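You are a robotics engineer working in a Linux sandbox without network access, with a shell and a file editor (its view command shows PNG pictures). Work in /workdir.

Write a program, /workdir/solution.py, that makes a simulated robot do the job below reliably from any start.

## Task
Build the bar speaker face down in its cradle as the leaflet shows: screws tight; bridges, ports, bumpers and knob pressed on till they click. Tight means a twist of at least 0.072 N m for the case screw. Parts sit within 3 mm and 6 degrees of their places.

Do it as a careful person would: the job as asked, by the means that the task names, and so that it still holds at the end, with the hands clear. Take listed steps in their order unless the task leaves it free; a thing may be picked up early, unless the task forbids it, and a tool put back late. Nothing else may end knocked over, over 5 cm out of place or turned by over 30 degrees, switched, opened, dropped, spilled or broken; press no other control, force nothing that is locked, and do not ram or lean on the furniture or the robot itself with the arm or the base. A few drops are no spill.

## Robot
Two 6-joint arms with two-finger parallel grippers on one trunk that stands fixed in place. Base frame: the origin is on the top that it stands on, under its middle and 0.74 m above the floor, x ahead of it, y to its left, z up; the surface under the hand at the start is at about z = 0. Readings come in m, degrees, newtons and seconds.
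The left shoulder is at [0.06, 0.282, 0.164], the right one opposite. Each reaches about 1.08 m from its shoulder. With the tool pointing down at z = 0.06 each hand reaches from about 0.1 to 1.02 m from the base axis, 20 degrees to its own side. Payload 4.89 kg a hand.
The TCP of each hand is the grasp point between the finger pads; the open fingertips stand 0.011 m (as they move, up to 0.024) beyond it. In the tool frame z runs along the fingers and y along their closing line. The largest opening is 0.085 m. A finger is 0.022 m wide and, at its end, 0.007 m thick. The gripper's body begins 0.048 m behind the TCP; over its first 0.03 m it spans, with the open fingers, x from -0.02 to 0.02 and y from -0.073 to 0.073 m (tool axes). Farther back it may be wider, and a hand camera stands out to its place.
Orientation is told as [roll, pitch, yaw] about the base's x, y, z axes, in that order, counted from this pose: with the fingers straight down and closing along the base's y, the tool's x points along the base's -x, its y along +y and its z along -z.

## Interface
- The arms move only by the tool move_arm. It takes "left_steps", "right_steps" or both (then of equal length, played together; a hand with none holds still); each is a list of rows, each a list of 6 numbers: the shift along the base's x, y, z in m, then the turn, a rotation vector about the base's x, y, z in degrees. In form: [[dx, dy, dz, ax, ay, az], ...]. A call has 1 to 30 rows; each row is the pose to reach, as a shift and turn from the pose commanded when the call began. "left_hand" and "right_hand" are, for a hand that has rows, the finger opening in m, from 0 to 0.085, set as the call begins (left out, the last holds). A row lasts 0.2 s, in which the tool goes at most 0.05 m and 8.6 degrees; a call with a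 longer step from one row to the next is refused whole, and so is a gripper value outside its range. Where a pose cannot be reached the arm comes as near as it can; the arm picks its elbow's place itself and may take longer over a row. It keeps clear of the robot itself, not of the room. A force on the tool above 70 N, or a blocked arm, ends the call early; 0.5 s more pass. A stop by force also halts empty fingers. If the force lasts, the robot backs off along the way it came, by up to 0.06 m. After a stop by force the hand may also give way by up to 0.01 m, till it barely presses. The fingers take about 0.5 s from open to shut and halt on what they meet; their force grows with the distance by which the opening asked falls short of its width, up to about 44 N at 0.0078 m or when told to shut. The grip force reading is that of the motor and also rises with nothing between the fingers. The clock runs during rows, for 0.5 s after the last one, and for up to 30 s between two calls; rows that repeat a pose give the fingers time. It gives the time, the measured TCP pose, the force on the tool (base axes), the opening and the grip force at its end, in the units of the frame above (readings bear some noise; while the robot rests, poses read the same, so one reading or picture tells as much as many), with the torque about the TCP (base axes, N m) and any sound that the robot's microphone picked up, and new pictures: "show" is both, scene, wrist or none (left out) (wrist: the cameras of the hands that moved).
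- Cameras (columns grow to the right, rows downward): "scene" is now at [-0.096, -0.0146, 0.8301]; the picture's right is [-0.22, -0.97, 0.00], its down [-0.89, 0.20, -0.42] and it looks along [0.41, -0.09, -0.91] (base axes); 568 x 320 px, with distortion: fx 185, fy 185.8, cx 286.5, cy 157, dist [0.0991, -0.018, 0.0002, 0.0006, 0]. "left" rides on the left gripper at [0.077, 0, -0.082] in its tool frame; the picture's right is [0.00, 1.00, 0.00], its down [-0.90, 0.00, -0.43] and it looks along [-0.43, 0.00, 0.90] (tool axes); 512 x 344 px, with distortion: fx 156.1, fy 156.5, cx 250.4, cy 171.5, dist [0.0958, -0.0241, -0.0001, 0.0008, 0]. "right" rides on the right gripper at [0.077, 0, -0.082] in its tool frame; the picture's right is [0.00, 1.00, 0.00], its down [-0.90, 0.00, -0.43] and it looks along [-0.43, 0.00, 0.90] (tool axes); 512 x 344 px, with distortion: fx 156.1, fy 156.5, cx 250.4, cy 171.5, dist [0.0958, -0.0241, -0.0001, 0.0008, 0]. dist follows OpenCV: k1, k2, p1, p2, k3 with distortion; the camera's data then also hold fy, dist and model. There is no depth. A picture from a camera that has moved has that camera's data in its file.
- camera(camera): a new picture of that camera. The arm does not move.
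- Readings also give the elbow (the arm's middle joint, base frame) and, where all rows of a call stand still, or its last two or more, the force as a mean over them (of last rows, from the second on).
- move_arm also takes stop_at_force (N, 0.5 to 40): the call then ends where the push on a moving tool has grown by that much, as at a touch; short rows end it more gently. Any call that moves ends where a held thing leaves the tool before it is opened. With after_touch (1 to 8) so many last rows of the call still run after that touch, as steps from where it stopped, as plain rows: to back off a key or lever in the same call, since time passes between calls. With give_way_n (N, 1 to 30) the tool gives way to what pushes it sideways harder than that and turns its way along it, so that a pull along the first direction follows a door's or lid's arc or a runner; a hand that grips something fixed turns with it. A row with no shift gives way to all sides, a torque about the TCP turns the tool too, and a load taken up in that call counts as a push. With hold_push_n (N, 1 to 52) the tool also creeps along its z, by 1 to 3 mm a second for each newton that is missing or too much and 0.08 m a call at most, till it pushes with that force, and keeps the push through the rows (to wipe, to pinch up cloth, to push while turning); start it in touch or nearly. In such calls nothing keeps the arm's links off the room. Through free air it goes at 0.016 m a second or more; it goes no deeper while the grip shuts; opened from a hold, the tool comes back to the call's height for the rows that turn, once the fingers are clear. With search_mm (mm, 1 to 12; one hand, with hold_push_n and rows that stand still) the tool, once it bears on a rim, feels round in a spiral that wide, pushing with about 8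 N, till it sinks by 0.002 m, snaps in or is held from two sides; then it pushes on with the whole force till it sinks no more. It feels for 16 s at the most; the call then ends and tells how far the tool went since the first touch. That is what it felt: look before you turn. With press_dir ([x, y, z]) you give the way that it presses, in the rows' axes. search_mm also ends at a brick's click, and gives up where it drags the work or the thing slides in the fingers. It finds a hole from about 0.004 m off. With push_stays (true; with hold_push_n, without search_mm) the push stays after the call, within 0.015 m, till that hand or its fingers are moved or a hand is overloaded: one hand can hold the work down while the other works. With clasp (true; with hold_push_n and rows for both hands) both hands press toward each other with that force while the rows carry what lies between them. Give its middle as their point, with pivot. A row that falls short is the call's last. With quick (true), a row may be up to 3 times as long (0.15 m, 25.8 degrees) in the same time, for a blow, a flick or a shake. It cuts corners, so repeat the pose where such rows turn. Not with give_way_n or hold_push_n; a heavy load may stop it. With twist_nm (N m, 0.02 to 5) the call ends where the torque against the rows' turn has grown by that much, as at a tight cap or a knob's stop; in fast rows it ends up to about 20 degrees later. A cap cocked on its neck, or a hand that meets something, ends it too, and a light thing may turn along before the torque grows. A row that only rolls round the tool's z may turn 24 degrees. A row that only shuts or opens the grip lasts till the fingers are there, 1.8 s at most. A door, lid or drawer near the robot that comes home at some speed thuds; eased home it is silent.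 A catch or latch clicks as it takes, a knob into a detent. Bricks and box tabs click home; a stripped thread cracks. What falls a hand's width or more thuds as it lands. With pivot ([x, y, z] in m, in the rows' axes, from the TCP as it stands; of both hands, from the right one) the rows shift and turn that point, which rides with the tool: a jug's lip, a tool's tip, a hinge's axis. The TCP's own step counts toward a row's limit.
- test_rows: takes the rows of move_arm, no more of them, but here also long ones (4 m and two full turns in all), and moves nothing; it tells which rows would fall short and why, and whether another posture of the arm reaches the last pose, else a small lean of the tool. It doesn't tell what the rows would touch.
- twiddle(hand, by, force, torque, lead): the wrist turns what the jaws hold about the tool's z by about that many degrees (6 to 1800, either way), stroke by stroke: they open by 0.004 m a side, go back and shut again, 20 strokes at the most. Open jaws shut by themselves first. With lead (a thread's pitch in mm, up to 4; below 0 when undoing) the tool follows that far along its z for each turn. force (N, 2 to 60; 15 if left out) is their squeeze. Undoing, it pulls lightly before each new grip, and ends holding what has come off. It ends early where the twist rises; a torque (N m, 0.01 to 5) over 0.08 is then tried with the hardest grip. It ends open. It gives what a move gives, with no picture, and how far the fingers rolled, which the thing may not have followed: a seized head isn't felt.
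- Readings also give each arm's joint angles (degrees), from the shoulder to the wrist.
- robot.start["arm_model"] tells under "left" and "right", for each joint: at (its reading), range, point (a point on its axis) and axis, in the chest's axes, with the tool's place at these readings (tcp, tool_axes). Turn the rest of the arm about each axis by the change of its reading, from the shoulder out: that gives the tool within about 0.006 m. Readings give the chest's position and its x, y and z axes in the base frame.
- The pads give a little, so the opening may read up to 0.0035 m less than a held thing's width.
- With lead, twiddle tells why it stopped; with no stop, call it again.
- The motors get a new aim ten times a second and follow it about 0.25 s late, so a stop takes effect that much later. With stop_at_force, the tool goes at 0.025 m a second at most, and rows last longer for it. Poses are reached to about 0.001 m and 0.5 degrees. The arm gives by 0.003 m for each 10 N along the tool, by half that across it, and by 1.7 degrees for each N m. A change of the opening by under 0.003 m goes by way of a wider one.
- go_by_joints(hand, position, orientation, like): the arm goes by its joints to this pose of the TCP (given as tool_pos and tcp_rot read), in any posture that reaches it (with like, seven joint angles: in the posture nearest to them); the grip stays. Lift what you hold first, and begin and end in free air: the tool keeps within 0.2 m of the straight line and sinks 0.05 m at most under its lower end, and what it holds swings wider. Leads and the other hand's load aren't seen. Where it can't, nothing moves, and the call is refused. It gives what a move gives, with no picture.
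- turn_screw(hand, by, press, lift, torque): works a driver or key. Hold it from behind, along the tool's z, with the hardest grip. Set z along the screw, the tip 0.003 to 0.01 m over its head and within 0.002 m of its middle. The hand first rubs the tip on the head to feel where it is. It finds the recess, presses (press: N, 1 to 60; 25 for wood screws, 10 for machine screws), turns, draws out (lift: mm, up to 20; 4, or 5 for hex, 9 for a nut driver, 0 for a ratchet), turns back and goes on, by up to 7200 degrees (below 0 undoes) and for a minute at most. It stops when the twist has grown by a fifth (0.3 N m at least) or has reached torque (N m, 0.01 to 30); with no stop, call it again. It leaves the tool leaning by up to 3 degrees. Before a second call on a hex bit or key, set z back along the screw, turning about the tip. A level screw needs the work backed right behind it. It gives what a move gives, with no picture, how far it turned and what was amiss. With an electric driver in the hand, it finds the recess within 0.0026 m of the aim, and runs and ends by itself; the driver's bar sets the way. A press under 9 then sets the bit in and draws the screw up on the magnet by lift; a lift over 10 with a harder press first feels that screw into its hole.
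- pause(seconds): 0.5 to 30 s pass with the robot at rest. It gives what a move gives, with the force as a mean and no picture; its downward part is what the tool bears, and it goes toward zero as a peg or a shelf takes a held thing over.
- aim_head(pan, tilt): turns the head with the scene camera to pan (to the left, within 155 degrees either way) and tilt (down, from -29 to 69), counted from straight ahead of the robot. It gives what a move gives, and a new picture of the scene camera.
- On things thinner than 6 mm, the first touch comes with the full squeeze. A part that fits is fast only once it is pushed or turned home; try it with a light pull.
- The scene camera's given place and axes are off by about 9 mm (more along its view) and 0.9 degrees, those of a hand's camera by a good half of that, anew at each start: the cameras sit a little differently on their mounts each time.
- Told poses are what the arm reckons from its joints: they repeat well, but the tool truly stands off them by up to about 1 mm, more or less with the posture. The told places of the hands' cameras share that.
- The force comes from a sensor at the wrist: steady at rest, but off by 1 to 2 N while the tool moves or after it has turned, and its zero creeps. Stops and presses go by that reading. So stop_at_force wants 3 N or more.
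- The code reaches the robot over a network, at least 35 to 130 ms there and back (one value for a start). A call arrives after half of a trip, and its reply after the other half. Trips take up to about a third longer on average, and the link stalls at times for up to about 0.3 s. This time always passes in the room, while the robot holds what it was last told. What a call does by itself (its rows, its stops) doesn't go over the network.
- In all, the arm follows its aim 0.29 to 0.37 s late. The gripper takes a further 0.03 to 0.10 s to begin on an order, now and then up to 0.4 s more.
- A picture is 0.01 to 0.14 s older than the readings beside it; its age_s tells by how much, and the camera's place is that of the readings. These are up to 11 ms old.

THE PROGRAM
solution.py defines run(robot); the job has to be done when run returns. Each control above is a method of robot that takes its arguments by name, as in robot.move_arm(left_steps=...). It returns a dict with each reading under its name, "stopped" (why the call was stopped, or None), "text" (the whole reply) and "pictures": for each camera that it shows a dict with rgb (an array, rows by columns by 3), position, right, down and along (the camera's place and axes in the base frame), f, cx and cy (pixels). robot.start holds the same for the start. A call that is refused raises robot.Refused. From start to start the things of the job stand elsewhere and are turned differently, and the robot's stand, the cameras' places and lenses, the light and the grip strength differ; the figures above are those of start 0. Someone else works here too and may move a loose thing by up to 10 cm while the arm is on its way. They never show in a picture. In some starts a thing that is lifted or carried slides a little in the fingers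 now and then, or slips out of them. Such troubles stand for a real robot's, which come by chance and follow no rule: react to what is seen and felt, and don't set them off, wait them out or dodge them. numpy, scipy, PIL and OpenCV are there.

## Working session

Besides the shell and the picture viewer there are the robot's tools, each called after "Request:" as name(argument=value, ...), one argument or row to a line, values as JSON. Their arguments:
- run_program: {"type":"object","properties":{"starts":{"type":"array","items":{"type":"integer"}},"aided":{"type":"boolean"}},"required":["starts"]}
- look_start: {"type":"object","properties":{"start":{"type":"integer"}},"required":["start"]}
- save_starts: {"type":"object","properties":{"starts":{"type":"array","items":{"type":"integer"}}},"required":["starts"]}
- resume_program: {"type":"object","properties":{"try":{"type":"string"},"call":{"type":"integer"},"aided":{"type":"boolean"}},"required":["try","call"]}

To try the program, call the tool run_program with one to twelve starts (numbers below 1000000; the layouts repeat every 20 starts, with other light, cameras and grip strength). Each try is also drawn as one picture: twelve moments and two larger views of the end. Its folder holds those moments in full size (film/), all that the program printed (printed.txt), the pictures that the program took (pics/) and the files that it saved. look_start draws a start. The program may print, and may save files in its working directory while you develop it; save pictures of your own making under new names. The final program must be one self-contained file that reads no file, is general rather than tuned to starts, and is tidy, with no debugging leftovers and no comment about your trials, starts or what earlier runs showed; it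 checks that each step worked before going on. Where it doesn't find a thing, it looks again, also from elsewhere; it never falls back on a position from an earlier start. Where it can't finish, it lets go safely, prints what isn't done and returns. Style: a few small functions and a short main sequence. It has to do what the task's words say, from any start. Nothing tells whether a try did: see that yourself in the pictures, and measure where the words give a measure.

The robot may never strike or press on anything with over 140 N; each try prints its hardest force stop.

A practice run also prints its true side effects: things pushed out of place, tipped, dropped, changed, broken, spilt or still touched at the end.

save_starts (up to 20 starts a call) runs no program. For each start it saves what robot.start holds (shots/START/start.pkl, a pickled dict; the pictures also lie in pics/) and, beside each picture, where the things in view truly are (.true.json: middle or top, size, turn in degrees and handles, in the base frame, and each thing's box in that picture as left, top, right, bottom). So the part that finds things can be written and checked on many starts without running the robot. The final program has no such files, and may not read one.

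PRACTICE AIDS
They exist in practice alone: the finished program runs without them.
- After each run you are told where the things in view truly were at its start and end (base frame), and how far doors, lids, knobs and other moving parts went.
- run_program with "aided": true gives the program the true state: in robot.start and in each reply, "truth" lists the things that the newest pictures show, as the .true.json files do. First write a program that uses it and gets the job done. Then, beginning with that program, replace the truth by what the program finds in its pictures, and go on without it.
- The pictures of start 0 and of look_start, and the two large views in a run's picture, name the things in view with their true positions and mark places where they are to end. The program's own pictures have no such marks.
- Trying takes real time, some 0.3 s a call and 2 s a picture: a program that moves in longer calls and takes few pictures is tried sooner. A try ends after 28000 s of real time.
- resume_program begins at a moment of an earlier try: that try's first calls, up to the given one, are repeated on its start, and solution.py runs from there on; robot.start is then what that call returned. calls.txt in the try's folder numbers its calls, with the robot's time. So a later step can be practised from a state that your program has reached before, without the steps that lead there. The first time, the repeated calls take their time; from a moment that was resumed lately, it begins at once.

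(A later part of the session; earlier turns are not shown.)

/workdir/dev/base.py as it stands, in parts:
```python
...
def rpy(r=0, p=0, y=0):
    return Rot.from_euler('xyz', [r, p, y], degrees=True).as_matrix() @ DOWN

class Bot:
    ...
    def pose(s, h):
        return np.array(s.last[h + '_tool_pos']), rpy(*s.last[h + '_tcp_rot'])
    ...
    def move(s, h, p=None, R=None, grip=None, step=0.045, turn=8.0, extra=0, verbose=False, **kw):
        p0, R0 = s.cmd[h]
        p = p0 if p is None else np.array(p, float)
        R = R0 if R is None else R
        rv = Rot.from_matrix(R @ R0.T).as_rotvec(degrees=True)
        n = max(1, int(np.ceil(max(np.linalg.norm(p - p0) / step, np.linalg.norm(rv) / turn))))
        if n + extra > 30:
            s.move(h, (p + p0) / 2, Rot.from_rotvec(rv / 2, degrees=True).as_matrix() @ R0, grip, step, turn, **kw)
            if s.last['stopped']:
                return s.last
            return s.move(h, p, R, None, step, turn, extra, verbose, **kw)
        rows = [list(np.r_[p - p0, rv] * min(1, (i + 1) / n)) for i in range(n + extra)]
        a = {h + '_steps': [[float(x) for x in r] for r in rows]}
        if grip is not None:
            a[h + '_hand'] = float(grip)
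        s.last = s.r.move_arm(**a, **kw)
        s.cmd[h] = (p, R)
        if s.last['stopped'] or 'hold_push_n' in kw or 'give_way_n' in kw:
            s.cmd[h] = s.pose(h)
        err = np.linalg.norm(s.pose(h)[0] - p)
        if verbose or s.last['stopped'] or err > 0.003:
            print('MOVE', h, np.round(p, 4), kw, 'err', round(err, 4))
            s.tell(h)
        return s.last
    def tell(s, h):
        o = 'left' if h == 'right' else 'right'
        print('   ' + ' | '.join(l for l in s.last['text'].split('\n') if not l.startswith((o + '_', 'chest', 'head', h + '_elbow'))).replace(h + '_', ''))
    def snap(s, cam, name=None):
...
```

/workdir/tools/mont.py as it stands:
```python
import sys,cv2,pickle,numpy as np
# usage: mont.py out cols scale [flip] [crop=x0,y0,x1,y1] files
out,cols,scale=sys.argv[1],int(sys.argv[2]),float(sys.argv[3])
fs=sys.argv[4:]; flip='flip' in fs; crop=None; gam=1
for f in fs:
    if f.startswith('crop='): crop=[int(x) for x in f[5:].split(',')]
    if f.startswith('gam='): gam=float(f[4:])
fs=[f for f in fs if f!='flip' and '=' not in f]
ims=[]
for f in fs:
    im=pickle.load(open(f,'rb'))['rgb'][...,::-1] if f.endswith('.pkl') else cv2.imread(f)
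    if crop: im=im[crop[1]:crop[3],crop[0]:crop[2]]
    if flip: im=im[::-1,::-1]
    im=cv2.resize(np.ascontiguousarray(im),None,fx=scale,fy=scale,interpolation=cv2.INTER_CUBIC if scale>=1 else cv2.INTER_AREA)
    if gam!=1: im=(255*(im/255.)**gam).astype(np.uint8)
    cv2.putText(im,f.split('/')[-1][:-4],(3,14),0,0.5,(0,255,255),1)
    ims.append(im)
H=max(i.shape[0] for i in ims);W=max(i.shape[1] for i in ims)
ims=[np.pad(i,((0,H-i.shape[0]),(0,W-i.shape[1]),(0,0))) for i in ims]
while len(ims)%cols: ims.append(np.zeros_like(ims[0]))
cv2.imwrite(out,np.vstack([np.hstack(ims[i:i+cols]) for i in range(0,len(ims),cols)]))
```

View /workdir/v/a.png

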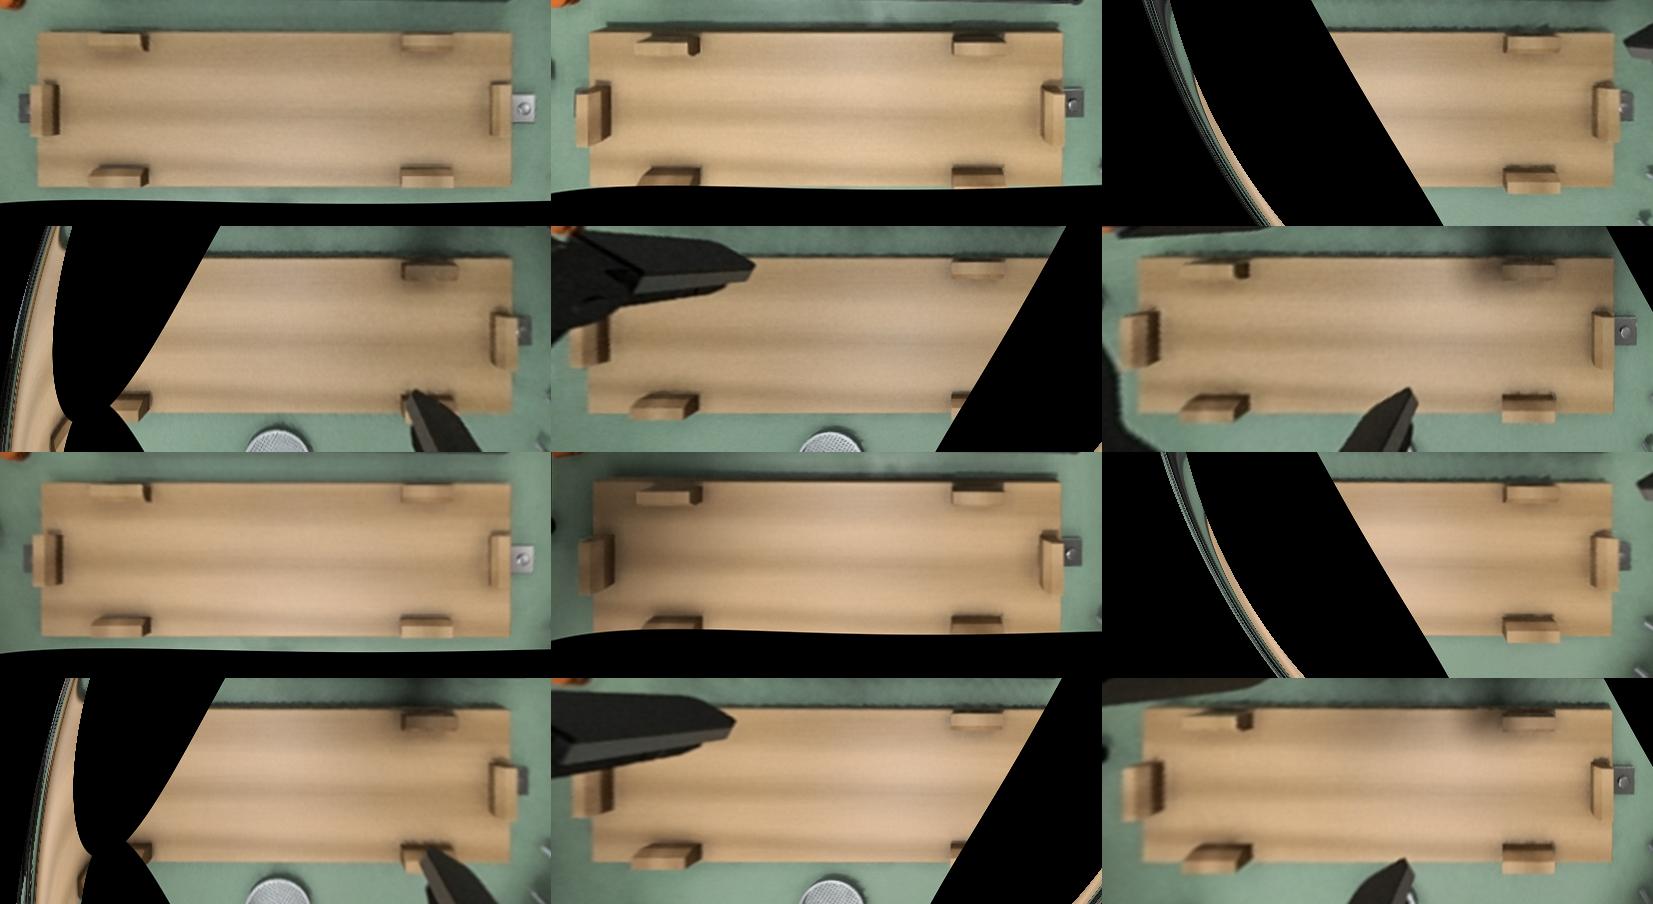

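```bash
cd /workdir && python3 - <<'EOF'
s=open('dev/base.py').read()
s=s.replace("if s.last['stopped'] or 'hold_push_n' in kw or 'give_way_n' in kw:","if s.last['stopped'] or 'hold_push_n' in kw or 'give_way_n' in kw or 'out of reach' in s.last['text']:")
s=s.replace("(o + '_', 'chest', 'head', h + '_elbow')","(o + '_', 'chest', 'head', h + '_elbow', h + '_joint', h + ' joints')")
s+='''    def exact(s, h, p, R, n=2, verbose=False):
        for i in range(n):
            s.cmd[h] = s.pose(h)
            s.move(h, p, R, extra=1, verbose=verbose)
    def pick(s, h, p, yaw, open_, close=0.0, high=0.13, name=None):
        R = rpy(0, 0, yaw)
        s.move(h, [p[0], p[1], high], R, grip=open_)
        s.move(h, [p[0], p[1], p[2] + 0.035], R, step=0.03, extra=1)
        s.exact(h, [p[0], p[1], p[2] + 0.03], R, 1)
        s.move(h, p, R, step=0.01, extra=1, verbose=True)
        s.move(h, grip=close, extra=2, verbose=True)
        if name: s.snap(h, name + '_a')
        s.move(h, [p[0], p[1], high], R, step=0.02, extra=2, verbose=True)
        if name: s.snap(h, name + '_b')
    def place(s, h, p, yaw, open_, high=0.13, name=None, force=5, hover=0.015, then=None):
        R = rpy(0, 0, yaw)
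        s.move(h, [p[0], p[1], high], R)
        s.move(h, [p[0], p[1], p[2] + hover], R, step=0.02, extra=1, verbose=True)
        s.exact(h, [p[0], p[1], p[2] + hover], R, 1, True)
        if name: s.snap(h, name + '_c')
        s.move(h, [p[0], p[1], p[2] - 0.004], R, step=0.002, stop_at_force=force, verbose=True)
        if then: then()
        s.move(h, grip=open_, extra=2, verbose=True)
        s.move(h, s.cmd[h][0] + [0, 0, high - p[2]], step=0.02, extra=1, verbose=True)
        s.cmd[h] = s.pose(h)
        if name:
            s.snap(h, name + '_d')
            print('TRUTH', [(t['name'], t['centre'], t['yaw'], t['tilt'], t['foot_top_z']) for t in s.truth if name[:4] in t['name']])

def tip(gap):
    return float(np.interp(gap, [0, 0.02, 0.04, 0.055, 0.07, 0.085], [0.024, 0.0238, 0.0222, 0.0197, 0.016, 0.011]))
'''
open('dev/base.py','w').write(s)
EOF
cat > dev/e3.py <<'EOF'

def H(x, y, z): return np.array([0.2902 + y / 1000, -0.0795 - x / 1000, 0.012 + z / 1000])
def run(robot):
    b = Bot(robot)
    b.move('left', [0.45, 0.50, 0.3])
    h = 'right'
    b.move(h, [0.4, -0.1, 0.2], rpy(), verbose=True)
    for i in range(3):
        b.last = robot.pause(seconds=0.5); b.tell(h)
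    print('HOUSING')
    a = np.radians(-1.2)
    b.pick(h, [0.4266 - 0.04375, -0.1 - 0.04375 * a, 0.024 + 0.006], 90 - 1.2, 0.025, name='hous')
    b.place(h, H(0, -43.75, 30), 90, 0.02, name='hous', hover=0.025)
    print('MESH')
    z = tip(0.055) + 0.0015
    b.pick(h, [0.181, -0.08, z], 90, 0.067, name='mesh')
    b.place(h, H(112, 0, 2.5 + z * 1000), 90, 0.062, name='mesh', hover=0.02)
    print('DRIVER')
    z = tip(0.033) + 0.0135
    b.pick(h, [0.12, 0.016, z], 90, 0.05, name='driv')
    b.place(h, H(112, 0, 8.5 + z * 1000), 90, 0.045, name='driv', hover=0.02)
EOF
cat dev/base.py dev/e3.py > solution.py
```

```text
(no output)
```

Request:
run_program(
  starts=[0],
  aided=true,
)

```text
start 0: the program ran to its end; ended at 73 s after 53 calls; force stops 0; side effects: none; picture: runs/005_start0/film.png
truly, at the start (base frame, m): front housing middle [0.426, -0.1, 0.022], turned -91.0 degrees; steel mesh disc middle [0.181, -0.08, 0.003], turned -77.0 degrees; bar driver middle [0.211, 0.206, 0.012], turned 142.0 degrees; steel mesh disc middle [0.036, 0.235, 0.003], turned 91.0 degrees; bar driver middle [0.12, 0.016, 0.012], turned 86.0 degrees; blue cell pack middle [0.461, 0.122, 0.01], turned -80.0 degrees; sound board middle [0.351, 0.448, 0.024], turned -8.0 degrees; rear shell middle [0.424, -0.383, 0.019], turned 0.0 degrees; driver bridge middle [0.288, 0.344, 0.004], turned 59.0 degrees; driver bridge middle [0.584, 0.211, 0.004], turned -16.0 degrees; bass port middle [0.161, 0.093, 0.011], turned 3.0 degrees; rubber bumper middle [0.505, 0.244, 0.006], turned 114.0 degrees; bass port middle [0.31, 0.165, 0.011], turned 58.0 degrees; rubber bumper middle [0.381, 0.138, 0.006], turned 153.0 degrees; ribbed knob middle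 [0.404, 0.338, 0.008], turned 106.0 degrees; leaflet middle [0.623, -0.089, 0.133], turned -88.0 degrees
truly, at the end (base frame, m): front housing middle [0.29, -0.08, 0.034], turned -90.0 degrees; steel mesh disc middle [0.182, -0.078, 0.003], turned -72.0 degrees; bar driver middle [0.211, 0.206, 0.012], turned 142.0 degrees; steel mesh disc middle [0.036, 0.235, 0.003], turned 91.0 degrees; bar driver middle [0.29, -0.193, 0.033], turned 81.0 degrees; blue cell pack middle [0.461, 0.122, 0.01], turned -80.0 degrees; sound board middle [0.351, 0.448, 0.024], turned -8.0 degrees; rear shell middle [0.424, -0.383, 0.019], turned 0.0 degrees; driver bridge middle [0.288, 0.344, 0.004], turned 59.0 degrees; driver bridge middle [0.584, 0.211, 0.004], turned -16.0 degrees; case screw middle [0.132, -0.192, 0.01], turned 4.0 degrees; case screw middle [0.232, -0.308, 0.01], turned 172.0 degrees; case screw middle [0.193, -0.3, 0.01], turned -170.0 degrees; bass port middle [0.161, 0.093, 0.011], turned 3.0 degrees; rubber bumper middle [0.505, 0.244, 0.006], turned 114.0 degrees; bass port middle [0.31, 0.165, 0.011], turned 58.0 degrees
 0.003], -72.0, 0, [0.0, 0.006]), ('steel mesh disc', [0.036, 0.235, 0.003], 91.0, 0, [0.0, 0.006])]
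DRIVER
MOVE right [0.12   0.016  0.0363] {} err 0.0001
   t: 59.0 | tool_pos: [0.1199, 0.0161, 0.0363] | tcp_rot: [-0.2, 0.1, 90.0] | wrist_force: [0.2, 0.1, 0.9] | moment: [-0.02, 0.03, 0.01] | finger_gap: 0.05 | grasp_force: 0.1
MOVE right [0.12   0.016  0.0363] {} err 0.0003
   t: 60.5 | tool_pos: [0.1198, 0.0161, 0.0364] | tcp_rot: [-0.2, 0.0, 90.0] | wrist_force: [0.5, -0.1, 0.9] | mean force: [0.09, -0.17, 0.62] | moment: [0.01, 0.07, 0.01] | finger_gap: 0.0359 | grasp_force: 43.5
MOVE right [0.12  0.016 0.13 ] {} err 0.0002
   t: 62.9 | tool_pos: [0.1198, 0.0161, 0.1301] | tcp_rot: [-0.2, 0.0, 90.0] | wrist_force: [-0.2, -0.3, -1.5] | mean force: [-0.12, -0.48, -1.2] | moment: [0.03, -0.02, -0.01] | finger_gap: 0.0359 | grasp_force: 43.9
MOVE right [ 0.2902 -0.1915  0.0768] {} err 0.001
   t: 66.6 | tool_pos: [0.2893, -0.1919, 0.0768] | tcp_rot: [-0.3, -0.3, 90.0] | wrist_force: [0.3, -0.1, -0.1] | moment: [0.01, 0.07, 0.02] | finger_gap: 0.0357 | grasp_force: 43.4
MOVE right [ 0.2902 -0.1915  0.0768] {} err 0.0004
   t: 67.8 | tool_pos: [0.2903, -0.1912, 0.077] | tcp_rot: [-0.2, 0.1, 90.0] | wrist_force: [-0.1, -0.4, 0.2] | moment: [0.02, 0.01, 0.0] | finger_gap: 0.0357 | grasp_force: 43.7
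MOVE right [ 0.2902 -0.1915  0.0528] {'stop_at_force': 5} err 0.0232
   t: 69.2 | tool_pos: [0.2905, -0.191, 0.076] | tcp_rot: [-0.2, 0.2, 90.0] | wrist_force: [0.2, -0.2, -0.8] | moment: [0.04, 0.03, -0.01] | finger_gap: 0.0357 | grasp_force: 43.7 | stopped in row 3 (right hand): the force on the tool changed by as much as was asked; the commanded pose now lies on the row's line, as far along as the tool got
MOVE right [ 0.2905 -0.191   0.076 ] {} err 0.0004
   t: 70.8 | tool_pos: [0.2906, -0.1909, 0.0764] | tcp_rot: [-0.2, 0.2, 90.0] | wrist_force: [-0.1, -0.1, -0.4] | mean force: [-0.16, 0.02, -0.47] | moment: [0.01, -0.03, -0.01] | finger_gap: 0.0456 | grasp_force: 0.1
MOVE right [ 0.2905 -0.191   0.1492] {} err 0.0009
   t: 72.6 | tool_pos: [0.2905, -0.1912, 0.1501] | tcp_rot: [-0.2, 0.2, 90.0] | wrist_force: [-0.2, 0.1, -0.8] | moment: [-0.01, -0.05, -0.04] | finger_gap: 0.0456 | grasp_force: 0.0
TRUTH [('bar driver', [0.211, 0.206, 0.012], 142.0, 0, [0.0, 0.024]), ('bar driver', [0.29, -0.193, 0.033], 81.0, 20, [0.011, 0.055]), ('driver bridge', [0.288, 0.344, 0.004], 59.0, 0, [0.0, 0.008]), ('driver bridge', [0.584, 0.211, 0.004], -16.0, 0, [0.0, 0.008])]
```

```bash
cd /workdir && cat > tools/last.sh <<'EOF'
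ls -d /workdir/runs/* | sort -V | tail -${1:-1}
EOF
R=$(sh tools/last.sh); grep -v ^MOVE $R/printed.txt | sed 's/tool_pos: //; s/tcp_rot: //; s/wrist_force/F/; s/moment/M/; s/finger_gap/gap/; s/grasp_force/G/; s/, /,/g' | cut -c1-330; python3 tools/mont.py v/a.png 4 0.8 gam=0.7 $R/{hous,mesh,driv}_?.pkl
```

```text
   t: 3.6 | [0.4002,-0.0995,0.2001] | [-0.1,-0.3,-0.1] | F: [0.8,-0.6,-0.1] | M: [0.09,0.12,-0.01] | gap: 0.0853 | G: 0.0
   t: 4.7 | [0.4002,-0.0995,0.2] | [0.0,-0.2,-0.1] | F: [0.0,-0.7,-0.2] | mean force: [0.45,-0.4,-0.05] | M: [0.11,-0.02,-0.03] | gap: 0.0853 | G: 0.1
   t: 5.8 | [0.4002,-0.0995,0.2] | [0.0,-0.2,-0.1] | F: [0.6,-0.3,0.0] | mean force: [0.48,-0.45,-0.04] | M: [0.05,0.06,-0.02] | gap: 0.0853 | G: 0.1
   t: 6.9 | [0.4001,-0.0995,0.2] | [0.0,-0.2,-0.1] | F: [0.8,-0.7,0.4] | mean force: [0.49,-0.42,0.01] | M: [0.12,0.09,-0.02] | gap: 0.0853 | G: 0.1
HOUSING
   t: 14.5 | [0.3828,-0.0989,0.0304] | [0.0,-0.2,88.5] | F: [-5.0,-3.3,4.1] | M: [0.46,-0.75,-0.01] | gap: 0.0244 | G: 0.0
   t: 16.3 | [0.3828,-0.0988,0.0305] | [-0.1,-0.2,88.5] | F: [-4.8,-2.8,4.5] | mean force: [-5.04,-2.98,4.48] | M: [0.45,-0.75,0.04] | gap: 0.0027 | G: 39.1
   t: 18.6 | [0.3826,-0.0994,0.1305] | [0.1,-0.2,88.5] | F: [-4.9,-3.1,2.0] | mean force: [-5.34,-3.21,2.27] | M: [0.41,-0.66,-0.02] | gap: 0.0027 | G: 39.2
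   t: 22.1 | [0.2469,-0.0791,0.0673] | [0.0,-0.2,89.9] | F: [-5.2,-2.9,3.3] | M: [0.41,-0.72,-0.01] | gap: 0.0027 | G: 39.0
   t: 23.3 | [0.2468,-0.0792,0.0673] | [0.0,-0.1,89.9] | F: [-6.0,-3.5,3.2] | M: [0.49,-0.82,-0.02] | gap: 0.0027 | G: 38.9
   t: 27.3 | [0.2463,-0.0793,0.0423] | [-0.1,-0.3,89.9] | F: [0.3,0.7,-0.1] | M: [0.23,-0.01,0.05] | gap: 0.0027 | G: 38.9 | stopped in row 15 (right hand): the force on the tool changed by as much as was asked; the commanded pose now lies on the row's line,as far along as the tool got
   t: 28.9 | [0.2459,-0.0803,0.0423] | [-0.1,-0.3,89.9] | F: [0.5,0.2,-0.2] | mean force: [0.33,0.31,-0.25] | M: [-0.02,0.08,0.01] | gap: 0.0199 | G: 0.0
   t: 30.9 | [0.2458,-0.0799,0.1305] | [-0.1,-0.3,89.9] | F: [0.2,0.5,-0.7] | M: [-0.06,0.03,0.0] | gap: 0.0199 | G: 0.1
TRUTH [('front housing',[0.289,-0.08,0.034],-90.0,0,[0.012,0.055])]
MESH
   t: 37.3 | [0.1814,-0.0799,0.0211] | [0.0,-0.2,89.9] | F: [0.0,0.3,-0.2] | M: [-0.03,-0.01,0.01] | gap: 0.0676 | G: 0.0
   t: 38.9 | [0.181,-0.0798,0.022] | [-0.2,-0.1,90.0] | F: [-0.3,0.7,2.9] | mean force: [-0.09,0.26,2.14] | M: [-0.11,0.01,0.0] | gap: 0.0536 | G: 43.5
   t: 40.7 | [0.1808,-0.0803,0.0882] | [-0.3,-0.2,89.9] | F: [0.5,1.0,-0.9] | M: [-0.09,0.06,0.01] | gap: 0.0 | G: 32.8 | stopped in row 6 (right hand): the held thing left the tool; the commanded pose is now the measured one
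   t: 44.2 | [0.2894,-0.1917,0.0538] | [-0.2,-0.1,90.0] | F: [0.1,0.3,0.0] | M: [-0.04,0.01,-0.01] | gap: 0.0 | G: 32.7
   t: 45.4 | [0.2907,-0.1921,0.0556] | [0.3,-0.2,90.0] | F: [0.1,0.4,-0.7] | M: [-0.05,0.01,0.0] | gap: 0.0 | G: 32.9
   t: 48.8 | [0.291,-0.1915,0.0364] | [0.3,-0.2,90.0] | F: [-0.4,0.3,0.1] | M: [-0.03,-0.08,0.0] | gap: 0.0 | G: 32.7 | stopped in row 13 (right hand): the force on the tool changed by as much as was asked; the commanded pose now lies on the row's line,as far along as the tool got
   t: 50.5 | [0.2909,-0.1914,0.0363] | [0.2,-0.2,90.0] | F: [-0.1,-0.3,1.5] | mean force: [-0.43,-0.18,1.71] | M: [0.02,0.04,0.01] | gap: 0.0615 | G: 0.1
   t: 52.5 | [0.2903,-0.1918,0.13] | [0.2,0.1,90.0] | F: [-0.3,-0.1,-1.7] | M: [-0.15,-0.03,-0.01] | gap: 0.0611 | G: 0.0
TRUTH [('steel mesh disc',[0.182,-0.078,0.003],-72.0,0,[0.0,0.006]),('steel mesh disc',[0.036,0.235,0.003],91.0,0,[0.0,0.006])]
DRIVER
   t: 59.0 | [0.1199,0.0161,0.0363] | [-0.2,0.1,90.0] | F: [0.2,0.1,0.9] | M: [-0.02,0.03,0.01] | gap: 0.05 | G: 0.1
   t: 60.5 | [0.1198,0.0161,0.0364] | [-0.2,0.0,90.0] | F: [0.5,-0.1,0.9] | mean force: [0.09,-0.17,0.62] | M: [0.01,0.07,0.01] | gap: 0.0359 | G: 43.5
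   t: 62.9 | [0.1198,0.0161,0.1301] | [-0.2,0.0,90.0] | F: [-0.2,-0.3,-1.5] | mean force: [-0.12,-0.48,-1.2] | M: [0.03,-0.02,-0.01] | gap: 0.0359 | G: 43.9
   t: 66.6 | [0.2893,-0.1919,0.0768] | [-0.3,-0.3,90.0] | F: [0.3,-0.1,-0.1] | M: [0.01,0.07,0.02] | gap: 0.0357 | G: 43.4
   t: 67.8 | [0.2903,-0.1912,0.077] | [-0.2,0.1,90.0] | F: [-0.1,-0.4,0.2] | M: [0.02,0.01,0.0] | gap: 0.0357 | G: 43.7
   t: 69.2 | [0.2905,-0.191,0.076] | [-0.2,0.2,90.0] | F: [0.2,-0.2,-0.8] | M: [0.04,0.03,-0.01] | gap: 0.0357 | G: 43.7 | stopped in row 3 (right hand): the force on the tool changed by as much as was asked; the commanded pose now lies on the row's line,as far along as the tool got
   t: 70.8 | [0.2906,-0.1909,0.0764] | [-0.2,0.2,90.0] | F: [-0.1,-0.1,-0.4] | mean force: [-0.16,0.02,-0.47] | M: [0.01,-0.03,-0.01] | gap: 0.0456 | G: 0.1
   t: 72.6 | [0.2905,-0.1912,0.1501] | [-0.2,0.2,90.0] | F: [-0.2,0.1,-0.8] | M: [-0.01,-0.05,-0.04] | gap: 0.0456 | G: 0.0
TRUTH [('bar driver',[0.211,0.206,0.012],142.0,0,[0.0,0.024]),('bar driver',[0.29,-0.193,0.033],81.0,20,[0.011,0.055]),('driver bridge',[0.288,0.344,0.004],59.0,0,[0.0,0.008]),('driver bridge',[0.584,0.211,0.004],-16.0,0,[0.0,0.008])]
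```

View /workdir/v/a.png

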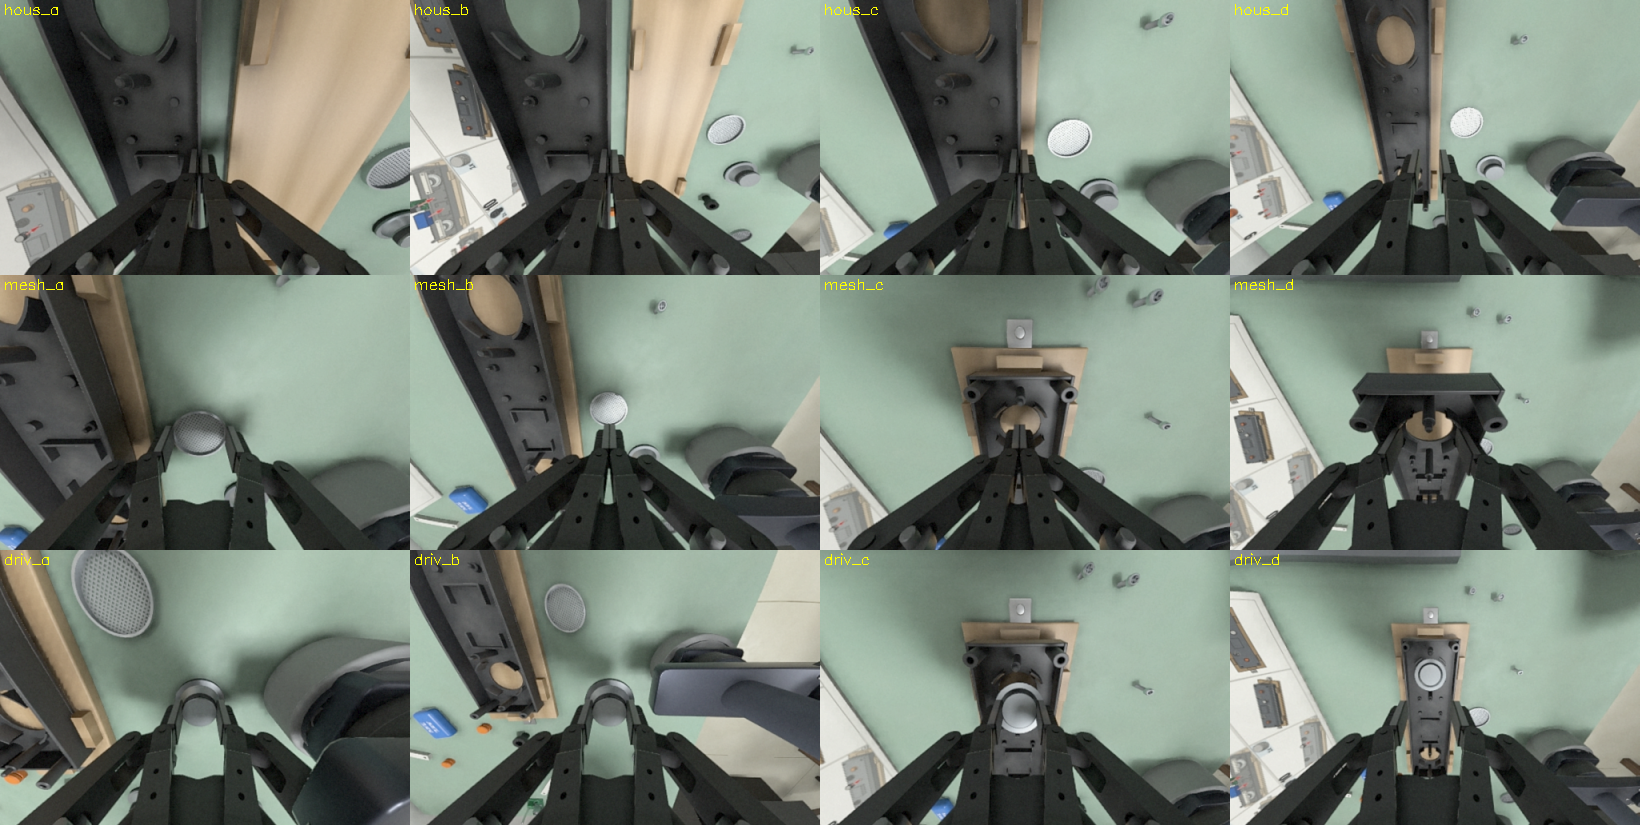

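```bash
cd /workdir && R=$(sh tools/last.sh); python3 tools/mont.py v/a.png 4 3.5 gam=0.7 crop=195,145,305,245 $R/mesh_a.pkl $R/driv_[abc].pkl
```

```text
(no output)
```

View /workdir/v/a.png

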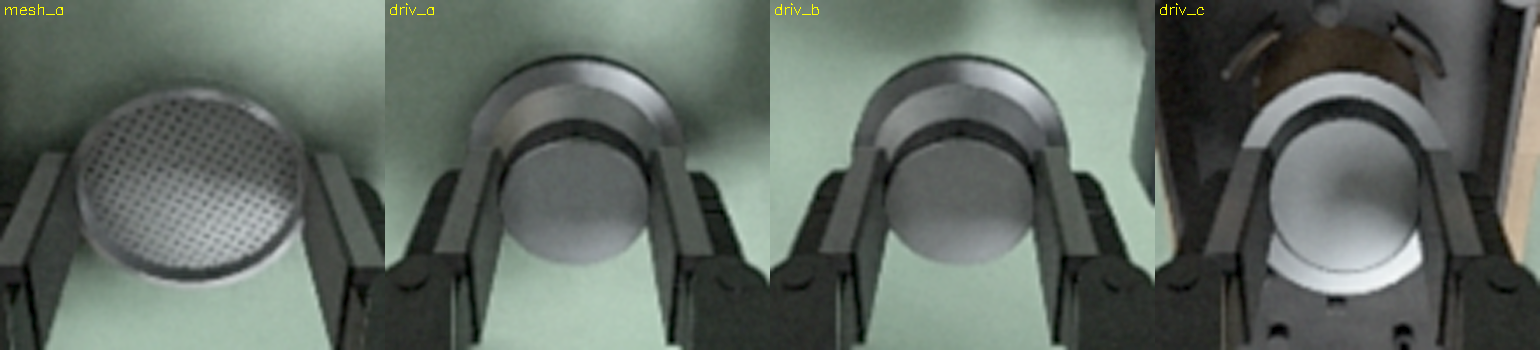

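```bash
cd /workdir && cat > dev/e4.py <<'EOF'

def run(robot):
    b = Bot(robot)
    b.move('left', [0.45, 0.50, 0.3])
    h = 'right'
    b.move(h, [0.3, -0.1, 0.2], rpy())
    def near(nm, p):
        b.snap('scene', 'sc')
        c = [t for t in b.truth if nm in t['name']]
        t = min(c, key=lambda t: np.hypot(t['centre'][0] - p[0], t['centre'][1] - p[1]))
        print('TRUTH', t)
        return t['centre']
    for nm, p, z, w in [('bar driver', (0.12, 0.016), 0.0365, 0.036), ('mesh', (0.181, -0.08), 0.0225, 0.055)]:
        for k, close in enumerate((0.0, w - 0.003)):
            b.move(h, [0.3, -0.2, 0.13])
            p = near(nm, p)
            b.pick(h, [p[0], p[1], z], 90, w + 0.012, close=close, high=0.08, name=f'{nm[:3]}{k}')
            b.last = robot.pause(seconds=5); b.tell(h); b.snap(h, f'{nm[:3]}{k}_c')
            b.move(h, [p[0], p[1], 0.13], verbose=True)
            b.move(h, [0.29, -0.19, 0.13], verbose=True); b.snap(h, f'{nm[:3]}{k}_d')
            b.move(h, [p[0], p[1], 0.13], verbose=True); b.snap(h, f'{nm[:3]}{k}_e')
            b.move(h, [p[0], p[1], z + 0.02], step=0.02); b.snap(h, f'{nm[:3]}{k}_f')
            b.move(h, [p[0], p[1], z], stop_at_force=5)
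            b.move(h, grip=w + 0.012, extra=2)
            b.move(h, [p[0], p[1], 0.13])
EOF
cat dev/base.py dev/e4.py > solution.py
```

```text
(no output)
```

Request:
run_program(
  starts=[0,20,40],
  aided=true,
)

```text
start 0: the program ran to its end; ended at 121 s after 90 calls; force stops 0; side effects: none; picture: runs/006_start0/film.png
truly, at the start (base frame, m): front housing middle [0.426, -0.1, 0.022], turned -91.0 degrees; steel mesh disc middle [0.181, -0.08, 0.003], turned -77.0 degrees; bar driver middle [0.211, 0.206, 0.012], turned 142.0 degrees; steel mesh disc middle [0.036, 0.235, 0.003], turned 91.0 degrees; bar driver middle [0.12, 0.016, 0.012], turned 86.0 degrees; blue cell pack middle [0.461, 0.122, 0.01], turned -80.0 degrees; sound board middle [0.351, 0.448, 0.024], turned -8.0 degrees; rear shell middle [0.424, -0.383, 0.019], turned 0.0 degrees; driver bridge middle [0.288, 0.344, 0.004], turned 59.0 degrees; driver bridge middle [0.584, 0.211, 0.004], turned -16.0 degrees; bass port middle [0.161, 0.093, 0.011], turned 3.0 degrees; rubber bumper middle [0.505, 0.244, 0.006], turned 114.0 degrees; bass port middle [0.31, 0.165, 0.011], turned 58.0 degrees; rubber bumper middle [0.381, 0.138, 0.006], turned 153.0 degrees; ribbed knob middle [0.404, 0.338, 0.008], turned 106.0 degrees; leaflet middle [0.623, -0.089, 0.133], turned -88.0 degrees
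truly, at the end (base frame, m): front housing middle [0.426, -0.1, 0.022], turned -91.0 degrees; steel mesh disc middle [0.181, -0.081, 0.003], turned -75.0 degrees; bar driver middle [0.211, 0.206, 0.012], turned 142.0 degrees; steel mesh disc middle [0.036, 0.235, 0.003], turned 91.0 degrees; bar driver middle [0.119, 0.016, 0.012], turned 86.0 degrees; blue cell pack middle [0.461, 0.122, 0.01], turned -80.0 degrees; sound board middle [0.351, 0.448, 0.024], turned -8.0 degrees; rear shell middle [0.424, -0.383, 0.019], turned 0.0 degrees; driver bridge middle [0.288, 0.344, 0.004], turned 59.0 degrees; driver bridge middle [0.584, 0.211, 0.004], turned -16.0 degrees; case screw middle [0.132, -0.192, 0.01], turned 4.0 degrees; bass port middle [0.161, 0.093, 0.011], turned 3.0 degrees; rubber bumper middle [0.505, 0.244, 0.006], turned 114.0 degrees; bass port middle [0.31, 0.165, 0.011], turned 58.0 degrees; rubber bumper middle [0.381, 0.138, 0.006], turned 153.0 degrees; ribbed knob middle [0.404, 0.338, 0.008], turned 106.0 degrees
force: 43.0
MOVE right [ 0.181 -0.08   0.13 ] {} err 0.0007
   t: 82.2 | tool_pos: [0.181, -0.0793, 0.1299] | tcp_rot: [-0.1, 0.1, 89.9] | wrist_force: [-0.3, 0.6, -1.2] | moment: [-0.08, -0.03, -0.02] | finger_gap: 0.0536 | grasp_force: 43.3
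MOVE right [ 0.29 -0.19  0.13] {} err 0.0007
   t: 83.8 | tool_pos: [0.2897, -0.1894, 0.13] | tcp_rot: [-0.1, 0.2, 89.9] | wrist_force: [-0.3, 0.0, -0.9] | moment: [-0.01, -0.05, -0.02] | finger_gap: 0.0536 | grasp_force: 43.7
MOVE right [ 0.181 -0.08   0.13 ] {} err 0.0002
   t: 85.6 | tool_pos: [0.1811, -0.0798, 0.13] | tcp_rot: [-0.1, 0.1, 89.9] | wrist_force: [-0.2, -0.2, -1.3] | moment: [0.04, -0.04, 0.01] | finger_gap: 0.0536 | grasp_force: 43.3
TRUTH {'name': 'steel mesh disc', 'centre': [0.181, -0.081, 0.003], 'size': [0.055, 0.055, 0.006], 'yaw': -76.0, 'tilt': 0, 'foot_top_z': [0.0, 0.006]}
MOVE right [ 0.181  -0.081   0.0225] {} err 0.0001
   t: 99.5 | tool_pos: [0.181, -0.0809, 0.0226] | tcp_rot: [-0.1, 0.1, 89.9] | wrist_force: [0.4, 0.5, 0.0] | moment: [-0.09, 0.05, 0.01] | finger_gap: 0.0676 | grasp_force: 0.0
MOVE right [ 0.181  -0.081   0.0225] {} err 0.0005
   t: 101.8 | tool_pos: [0.181, -0.0809, 0.023] | tcp_rot: [-0.1, 0.1, 89.9] | wrist_force: [0.9, 0.3, -0.1] | mean force: [0.58, 0.33, 0.14] | moment: [-0.05, 0.12, 0.02] | finger_gap: 0.0536 | grasp_force: 5.0
MOVE right [ 0.181 -0.081  0.08 ] {} err 0.0001
   t: 103.7 | tool_pos: [0.181, -0.0811, 0.0801] | tcp_rot: [-0.1, 0.1, 89.9] | wrist_force: [0.7, 0.2, -1.1] | mean force: [0.41, -0.05, -0.55] | moment: [-0.03, 0.08, -0.02] | finger_gap: 0.0536 | grasp_force: 4.5
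   t: 109.4 | tool_pos: [0.181, -0.0811, 0.0801] | tcp_rot: [-0.1, 0.1, 89.9] | wrist_force: [0.5, 0.6, -0.8] | mean force: [0.56, 0.19, -0.86] | moment: [-0.07, 0.06, -0.02] | finger_gap: 0.0536 | grasp_force: 4.9
MOVE right [ 0.181 -0.081  0.13 ] {} err 0.0003
   t: 110.8 | tool_pos: [0.1809, -0.0807, 0.13] | tcp_rot: [-0.1, 0.1, 89.9] | wrist_force: [-0.3, 0.0, -1.3] | moment: [-0.01, -0.04, 0.01] | finger_gap: 0.0536 | grasp_force: 5.3
MOVE right [ 0.29 -0.19  0.13] {} err 0.0007
   t: 112.5 | tool_pos: [0.2903, -0.19, 0.1294] | tcp_rot: [0.0, 0.1, 89.9] | wrist_force: [-0.3, 0.6, -1.1] | moment: [-0.11, -0.02, 0.0] | finger_gap: 0.0536 | grasp_force: 5.1
MOVE right [ 0.181 -0.081  0.13 ] {} err 0.0004
   t: 114.2 | tool_pos: [0.1808, -0.0807, 0.13] | tcp_rot: [0.1, -0.1, 89.9] | wrist_force: [0.4, 0.0, -0.6] | moment: [0.01, 0.06, 0.0] | finger_gap: 0.0536 | grasp_force: 5.0

start 20: the program ran to its end; ended at 114 s after 90 calls; force stops 0; side effects: none; picture: runs/006_start20/film.png
truly, at the start (base frame, m): front housing middle [0.426, -0.1, 0.022], turned -91.0 degrees; steel mesh disc middle [0.181, -0.08, 0.003], turned -77.0 degrees; bar driver middle [0.211, 0.206, 0.012], turned 142.0 degrees; steel mesh disc middle [0.036, 0.235, 0.003], turned 91.0 degrees; bar driver middle [0.12, 0.016, 0.012], turned 86.0 degrees; blue cell pack middle [0.461, 0.122, 0.01], turned -80.0 degrees; sound board middle [0.351, 0.448, 0.024], turned -8.0 degrees; rear shell middle [0.424, -0.383, 0.019], turned 0.0 degrees; driver bridge middle [0.288, 0.344, 0.004], turned 59.0 degrees; driver bridge middle [0.584, 0.211, 0.004], turned -16.0 degrees; bass port middle [0.161, 0.093, 0.011], turned 3.0 degrees; rubber bumper middle [0.505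, 0.244, 0.006], turned 114.0 degrees; bass port middle [0.31, 0.165, 0.011], turned 58.0 degrees; rubber bumper middle [0.381, 0.138, 0.006], turned 153.0 degrees; ribbed knob middle [0.404, 0.338, 0.008], turned 106.0 degrees; leaflet middle [0.623, -0.089, 0.133], turned -88.0 degrees
truly, at the end (base frame, m): front housing middle [0.426, -0.1, 0.022], turned -91.0 degrees; steel mesh disc middle [0.181, -0.081, 0.003], turned -75.0 degrees; bar driver middle [0.211, 0.206, 0.012], turned 142.0 degrees; steel mesh disc middle [0.036, 0.235, 0.003], turned 91.0 degrees; bar driver middle [0.085, 0.097, 0.012], turned 84.0 degrees; blue cell pack middle [0.461, 0.122, 0.01], turned -80.0 degrees; sound board middle [0.351, 0.448, 0.024], turned -8.0 degrees; rear shell middle [0.424, -0.383, 0.019], turned 0.0 degrees; driver bridge middle [0.288, 0.344, 0.004], turned 59.0 degrees; driver bridge middle [0.584, 0.211, 0.004], turned -16.0 degrees; case screw middle [0.132, -0.192, 0.01], turned 4.0 degrees; bass port middle [0.161, 0.093, 0.011], turned 3.0 degrees; rubber bumper middle [0.505, 0.244, 0.006], turned 114.0 degrees; bass port middle [0.31, 0.165, 0.011], turned 58.0 degrees; rubber bumper middle [0.381, 0.138, 0.006], turned 153.0 degrees; ribbed knob middle [0.404, 0.338, 0.008], turned 106.0 degrees
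 right [ 0.181 -0.08   0.13 ] {} err 0.0008
   t: 78.1 | tool_pos: [0.1809, -0.0801, 0.1292] | tcp_rot: [0.0, -0.2, 90.2] | wrist_force: [-0.1, 0.0, -0.2] | moment: [0.01, -0.02, 0.0] | finger_gap: 0.0541 | grasp_force: 25.5
MOVE right [ 0.29 -0.19  0.13] {} err 0.0007
   t: 79.7 | tool_pos: [0.2901, -0.1903, 0.1294] | tcp_rot: [0.1, -0.2, 90.2] | wrist_force: [-0.3, 0.5, -0.5] | moment: [-0.08, -0.06, -0.01] | finger_gap: 0.0541 | grasp_force: 26.0
MOVE right [ 0.181 -0.08   0.13 ] {} err 0.0009
   t: 81.2 | tool_pos: [0.1815, -0.0803, 0.1293] | tcp_rot: [0.0, -0.2, 90.2] | wrist_force: [-0.3, -0.4, -0.5] | moment: [0.05, -0.05, -0.02] | finger_gap: 0.0541 | grasp_force: 25.8
TRUTH {'name': 'steel mesh disc', 'centre': [0.181, -0.081, 0.003], 'size': [0.055, 0.055, 0.006], 'yaw': -77.0, 'tilt': 0, 'foot_top_z': [0.0, 0.006]}
MOVE right [ 0.181  -0.081   0.0225] {} err 0.0004
   t: 94.3 | tool_pos: [0.1812, -0.0813, 0.0224] | tcp_rot: [-0.2, 0.0, 89.8] | wrist_force: [0.2, 0.0, 0.1] | moment: [0.0, 0.03, -0.01] | finger_gap: 0.0667 | grasp_force: 0.1
MOVE right [ 0.181  -0.081   0.0225] {} err 0.0004
   t: 95.8 | tool_pos: [0.1812, -0.0813, 0.0223] | tcp_rot: [-0.2, 0.0, 89.8] | wrist_force: [0.0, -0.1, 0.2] | mean force: [0.22, -0.1, 0.09] | moment: [0.01, 0.0, -0.01] | finger_gap: 0.0535 | grasp_force: 4.2
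MOVE right [ 0.181 -0.081  0.08 ] {} err 0.0002
   t: 97.5 | tool_pos: [0.1809, -0.0812, 0.0799] | tcp_rot: [-0.2, 0.0, 89.8] | wrist_force: [0.2, -0.3, -0.5] | mean force: [-0.37, -0.39, -0.37] | moment: [0.02, 0.02, -0.01] | finger_gap: 0.0535 | grasp_force: 3.4
   t: 103.1 | tool_pos: [0.1809, -0.0811, 0.0798] | tcp_rot: [-0.2, 0.0, 89.8] | wrist_force: [0.3, 0.0, -0.9] | mean force: [0.08, -0.2, -0.67] | moment: [-0.02, 0.05, -0.01] | finger_gap: 0.0535 | grasp_force: 3.3
MOVE right [ 0.181 -0.081  0.13 ] {} err 0.0004
   t: 104.3 | tool_pos: [0.1807, -0.0813, 0.1301] | tcp_rot: [-0.2, -0.1, 89.8] | wrist_force: [0.0, 0.2, -1.0] | moment: [-0.03, 0.01, -0.01] | finger_gap: 0.0535 | grasp_force: 3.8
MOVE right [ 0.29 -0.19  0.13] {} err 0.0007
   t: 105.8 | tool_pos: [0.2893, -0.1898, 0.1299] | tcp_rot: [0.0, -0.2, 89.8] | wrist_force: [-0.1, -0.1, -0.3] | moment: [-0.01, -0.01, -0.02] | finger_gap: 0.0535 | grasp_force: 3.5
MOVE right [ 0.181 -0.081  0.13 ] {} err 0.0006
   t: 107.4 | tool_pos: [0.1809, -0.0814, 0.1304] | tcp_rot: [-0.4, 0.2, 89.8] | wrist_force: [0.4, -0.1, -0.4] | moment: [0.04, 0.08, 0.0] | finger_gap: 0.0535 | grasp_force: 3.1

start 40: the program ran to its end; ended at 115 s after 90 calls; force stops 0; side effects: none; picture: runs/006_start40/film.png
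truly, at the start (base frame, m): front housing middle [0.426, -0.1, 0.022], turned -91.0 degrees; steel mesh disc middle [0.181, -0.08, 0.003], turned -77.0 degrees; bar driver middle [0.211, 0.206, 0.012], turned 142.0 degrees; steel mesh disc middle [0.036, 0.235, 0.003], turned 91.0 degrees; bar driver middle [0.12, 0.016, 0.012], turned 86.0 degrees; blue cell pack middle [0.461, 0.122, 0.01], turned -80.0 degrees; sound board middle [0.351, 0.448, 0.024], turned -8.0 degrees; rear shell middle [0.424, -0.383, 0.019], turned 0.0 degrees; driver bridge middle [0.288, 0.344, 0.004], turned 59.0 degrees; driver bridge middle [0.584, 0.211, 0.004], turned -16.0 degrees; bass port middle [0.161, 0.093, 0.011], turned 3.0 degrees; rubber bumper middle [0.505, 0.244, 0.006], turned 114.0 degrees; bass port middle [0.31, 0.165, 0.011], turned 58.0 degrees; rubber bumper middle [0.381, 0.138, 0.006], turned 153.0 degrees; ribbed knob middle [0.404, 0.338, 0.008], turned 106.0 degrees; leaflet middle [0.623, -0.089, 0.133], turned -88.0 degrees
truly, at the end (base frame, m): front housing middle [0.426, -0.1, 0.022], turned -91.0 degrees; steel mesh disc middle [0.181, -0.08, 0.003], turned -75.0 degrees; bar driver middle [0.211, 0.206, 0.012], turned 142.0 degrees; steel mesh disc middle [0.036, 0.235, 0.003], turned 91.0 degrees; bar driver middle [0.121, 0.015, 0.012], turned 79.0 degrees; blue cell pack middle [0.461, 0.122, 0.01], turned -80.0 degrees; sound board middle [0.351, 0.448, 0.024], turned -8.0 degrees; rear shell middle [0.424, -0.383, 0.019], turned 0.0 degrees; driver bridge middle [0.288, 0.344, 0.004], turned 59.0 degrees; driver bridge middle [0.584, 0.211, 0.004], turned -16.0 degrees; case screw middle [0.132, -0.192, 0.01], turned 4.0 degrees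; bass port middle [0.161, 0.093, 0.011], turned 3.0 degrees; rubber bumper middle [0.505, 0.244, 0.006], turned 114.0 degrees; bass port middle [0.31, 0.165, 0.011], turned 58.0 degrees; rubber bumper middle [0.381, 0.138, 0.006], turned 153.0 degrees; ribbed knob middle [0.404, 0.338, 0.008], turned 106.0 degrees
VE right [ 0.181 -0.08   0.13 ] {} err 0.0007
   t: 79.1 | tool_pos: [0.1808, -0.0804, 0.1295] | tcp_rot: [-0.1, 0.4, 90.0] | wrist_force: [0.1, 0.1, -0.3] | moment: [-0.01, 0.02, -0.01] | finger_gap: 0.0536 | grasp_force: 28.3
MOVE right [ 0.29 -0.19  0.13] {} err 0.0008
   t: 80.6 | tool_pos: [0.2897, -0.1905, 0.1294] | tcp_rot: [0.0, 0.4, 90.0] | wrist_force: [-0.3, 0.1, -0.8] | moment: [-0.02, -0.04, -0.01] | finger_gap: 0.0536 | grasp_force: 28.8
MOVE right [ 0.181 -0.08   0.13 ] {} err 0.0007
   t: 82.2 | tool_pos: [0.1808, -0.0803, 0.1294] | tcp_rot: [-0.1, 0.4, 90.0] | wrist_force: [0.4, -0.2, -0.3] | moment: [0.04, 0.06, 0.0] | finger_gap: 0.0536 | grasp_force: 28.5
TRUTH {'name': 'steel mesh disc', 'centre': [0.181, -0.08, 0.003], 'size': [0.055, 0.055, 0.006], 'yaw': -76.0, 'tilt': 0, 'foot_top_z': [0.0, 0.006]}
MOVE right [ 0.181  -0.08    0.0225] {} err 0.0004
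   t: 95.5 | tool_pos: [0.181, -0.0804, 0.0224] | tcp_rot: [0.0, -0.1, 90.0] | wrist_force: [0.0, 0.3, -0.4] | moment: [-0.05, 0.0, -0.01] | finger_gap: 0.0668 | grasp_force: 0.1
MOVE right [ 0.181  -0.08    0.0225] {} err 0.0004
   t: 97.0 | tool_pos: [0.1809, -0.0804, 0.0226] | tcp_rot: [0.1, -0.1, 90.0] | wrist_force: [0.2, -0.1, 0.4] | mean force: [0.24, 0.14, 0.16] | moment: [0.01, 0.09, -0.01] | finger_gap: 0.0536 | grasp_force: 4.6
MOVE right [ 0.181 -0.08   0.08 ] {} err 0.0007
   t: 98.8 | tool_pos: [0.1808, -0.0807, 0.0799] | tcp_rot: [0.0, -0.1, 90.0] | wrist_force: [-0.4, -0.2, -1.1] | mean force: [-0.28, -0.42, -0.76] | moment: [0.03, -0.04, -0.02] | finger_gap: 0.0536 | grasp_force: 4.4
   t: 104.3 | tool_pos: [0.1809, -0.0807, 0.0798] | tcp_rot: [0.0, -0.1, 90.0] | wrist_force: [0.4, -0.4, -0.6] | mean force: [0.05, -0.18, -0.98] | moment: [0.06, 0.06, -0.02] | finger_gap: 0.0536 | grasp_force: 4.6
MOVE right [ 0.181 -0.08   0.13 ] {} err 0.0007
   t: 105.5 | tool_pos: [0.181, -0.0802, 0.1293] | tcp_rot: [0.0, -0.2, 90.0] | wrist_force: [-0.1, -0.1, -1.0] | moment: [0.01, -0.01, -0.04] | finger_gap: 0.0536 | grasp_force: 4.3
MOVE right [ 0.29 -0.19  0.13] {} err 0.0008
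   t: 107.1 | tool_pos: [0.2896, -0.1906, 0.1296] | tcp_rot: [0.2, -0.3, 90.0] | wrist_force: [0.4, -0.2, -0.9] | moment: [0.02, 0.06, -0.02] | finger_gap: 0.0536 | grasp_force: 4.5
MOVE right [ 0.181 -0.08   0.13 ] {} err 0.0003
   t: 108.7 | tool_pos: [0.1808, -0.0801, 0.1298] | tcp_rot: [-0.2, 0.1, 90.0] | wrist_force: [0.3, -0.6, -0.8] | moment: [0.1, 0.05, -0.02] | finger_gap: 0.0536 | grasp_force: 4.6
```

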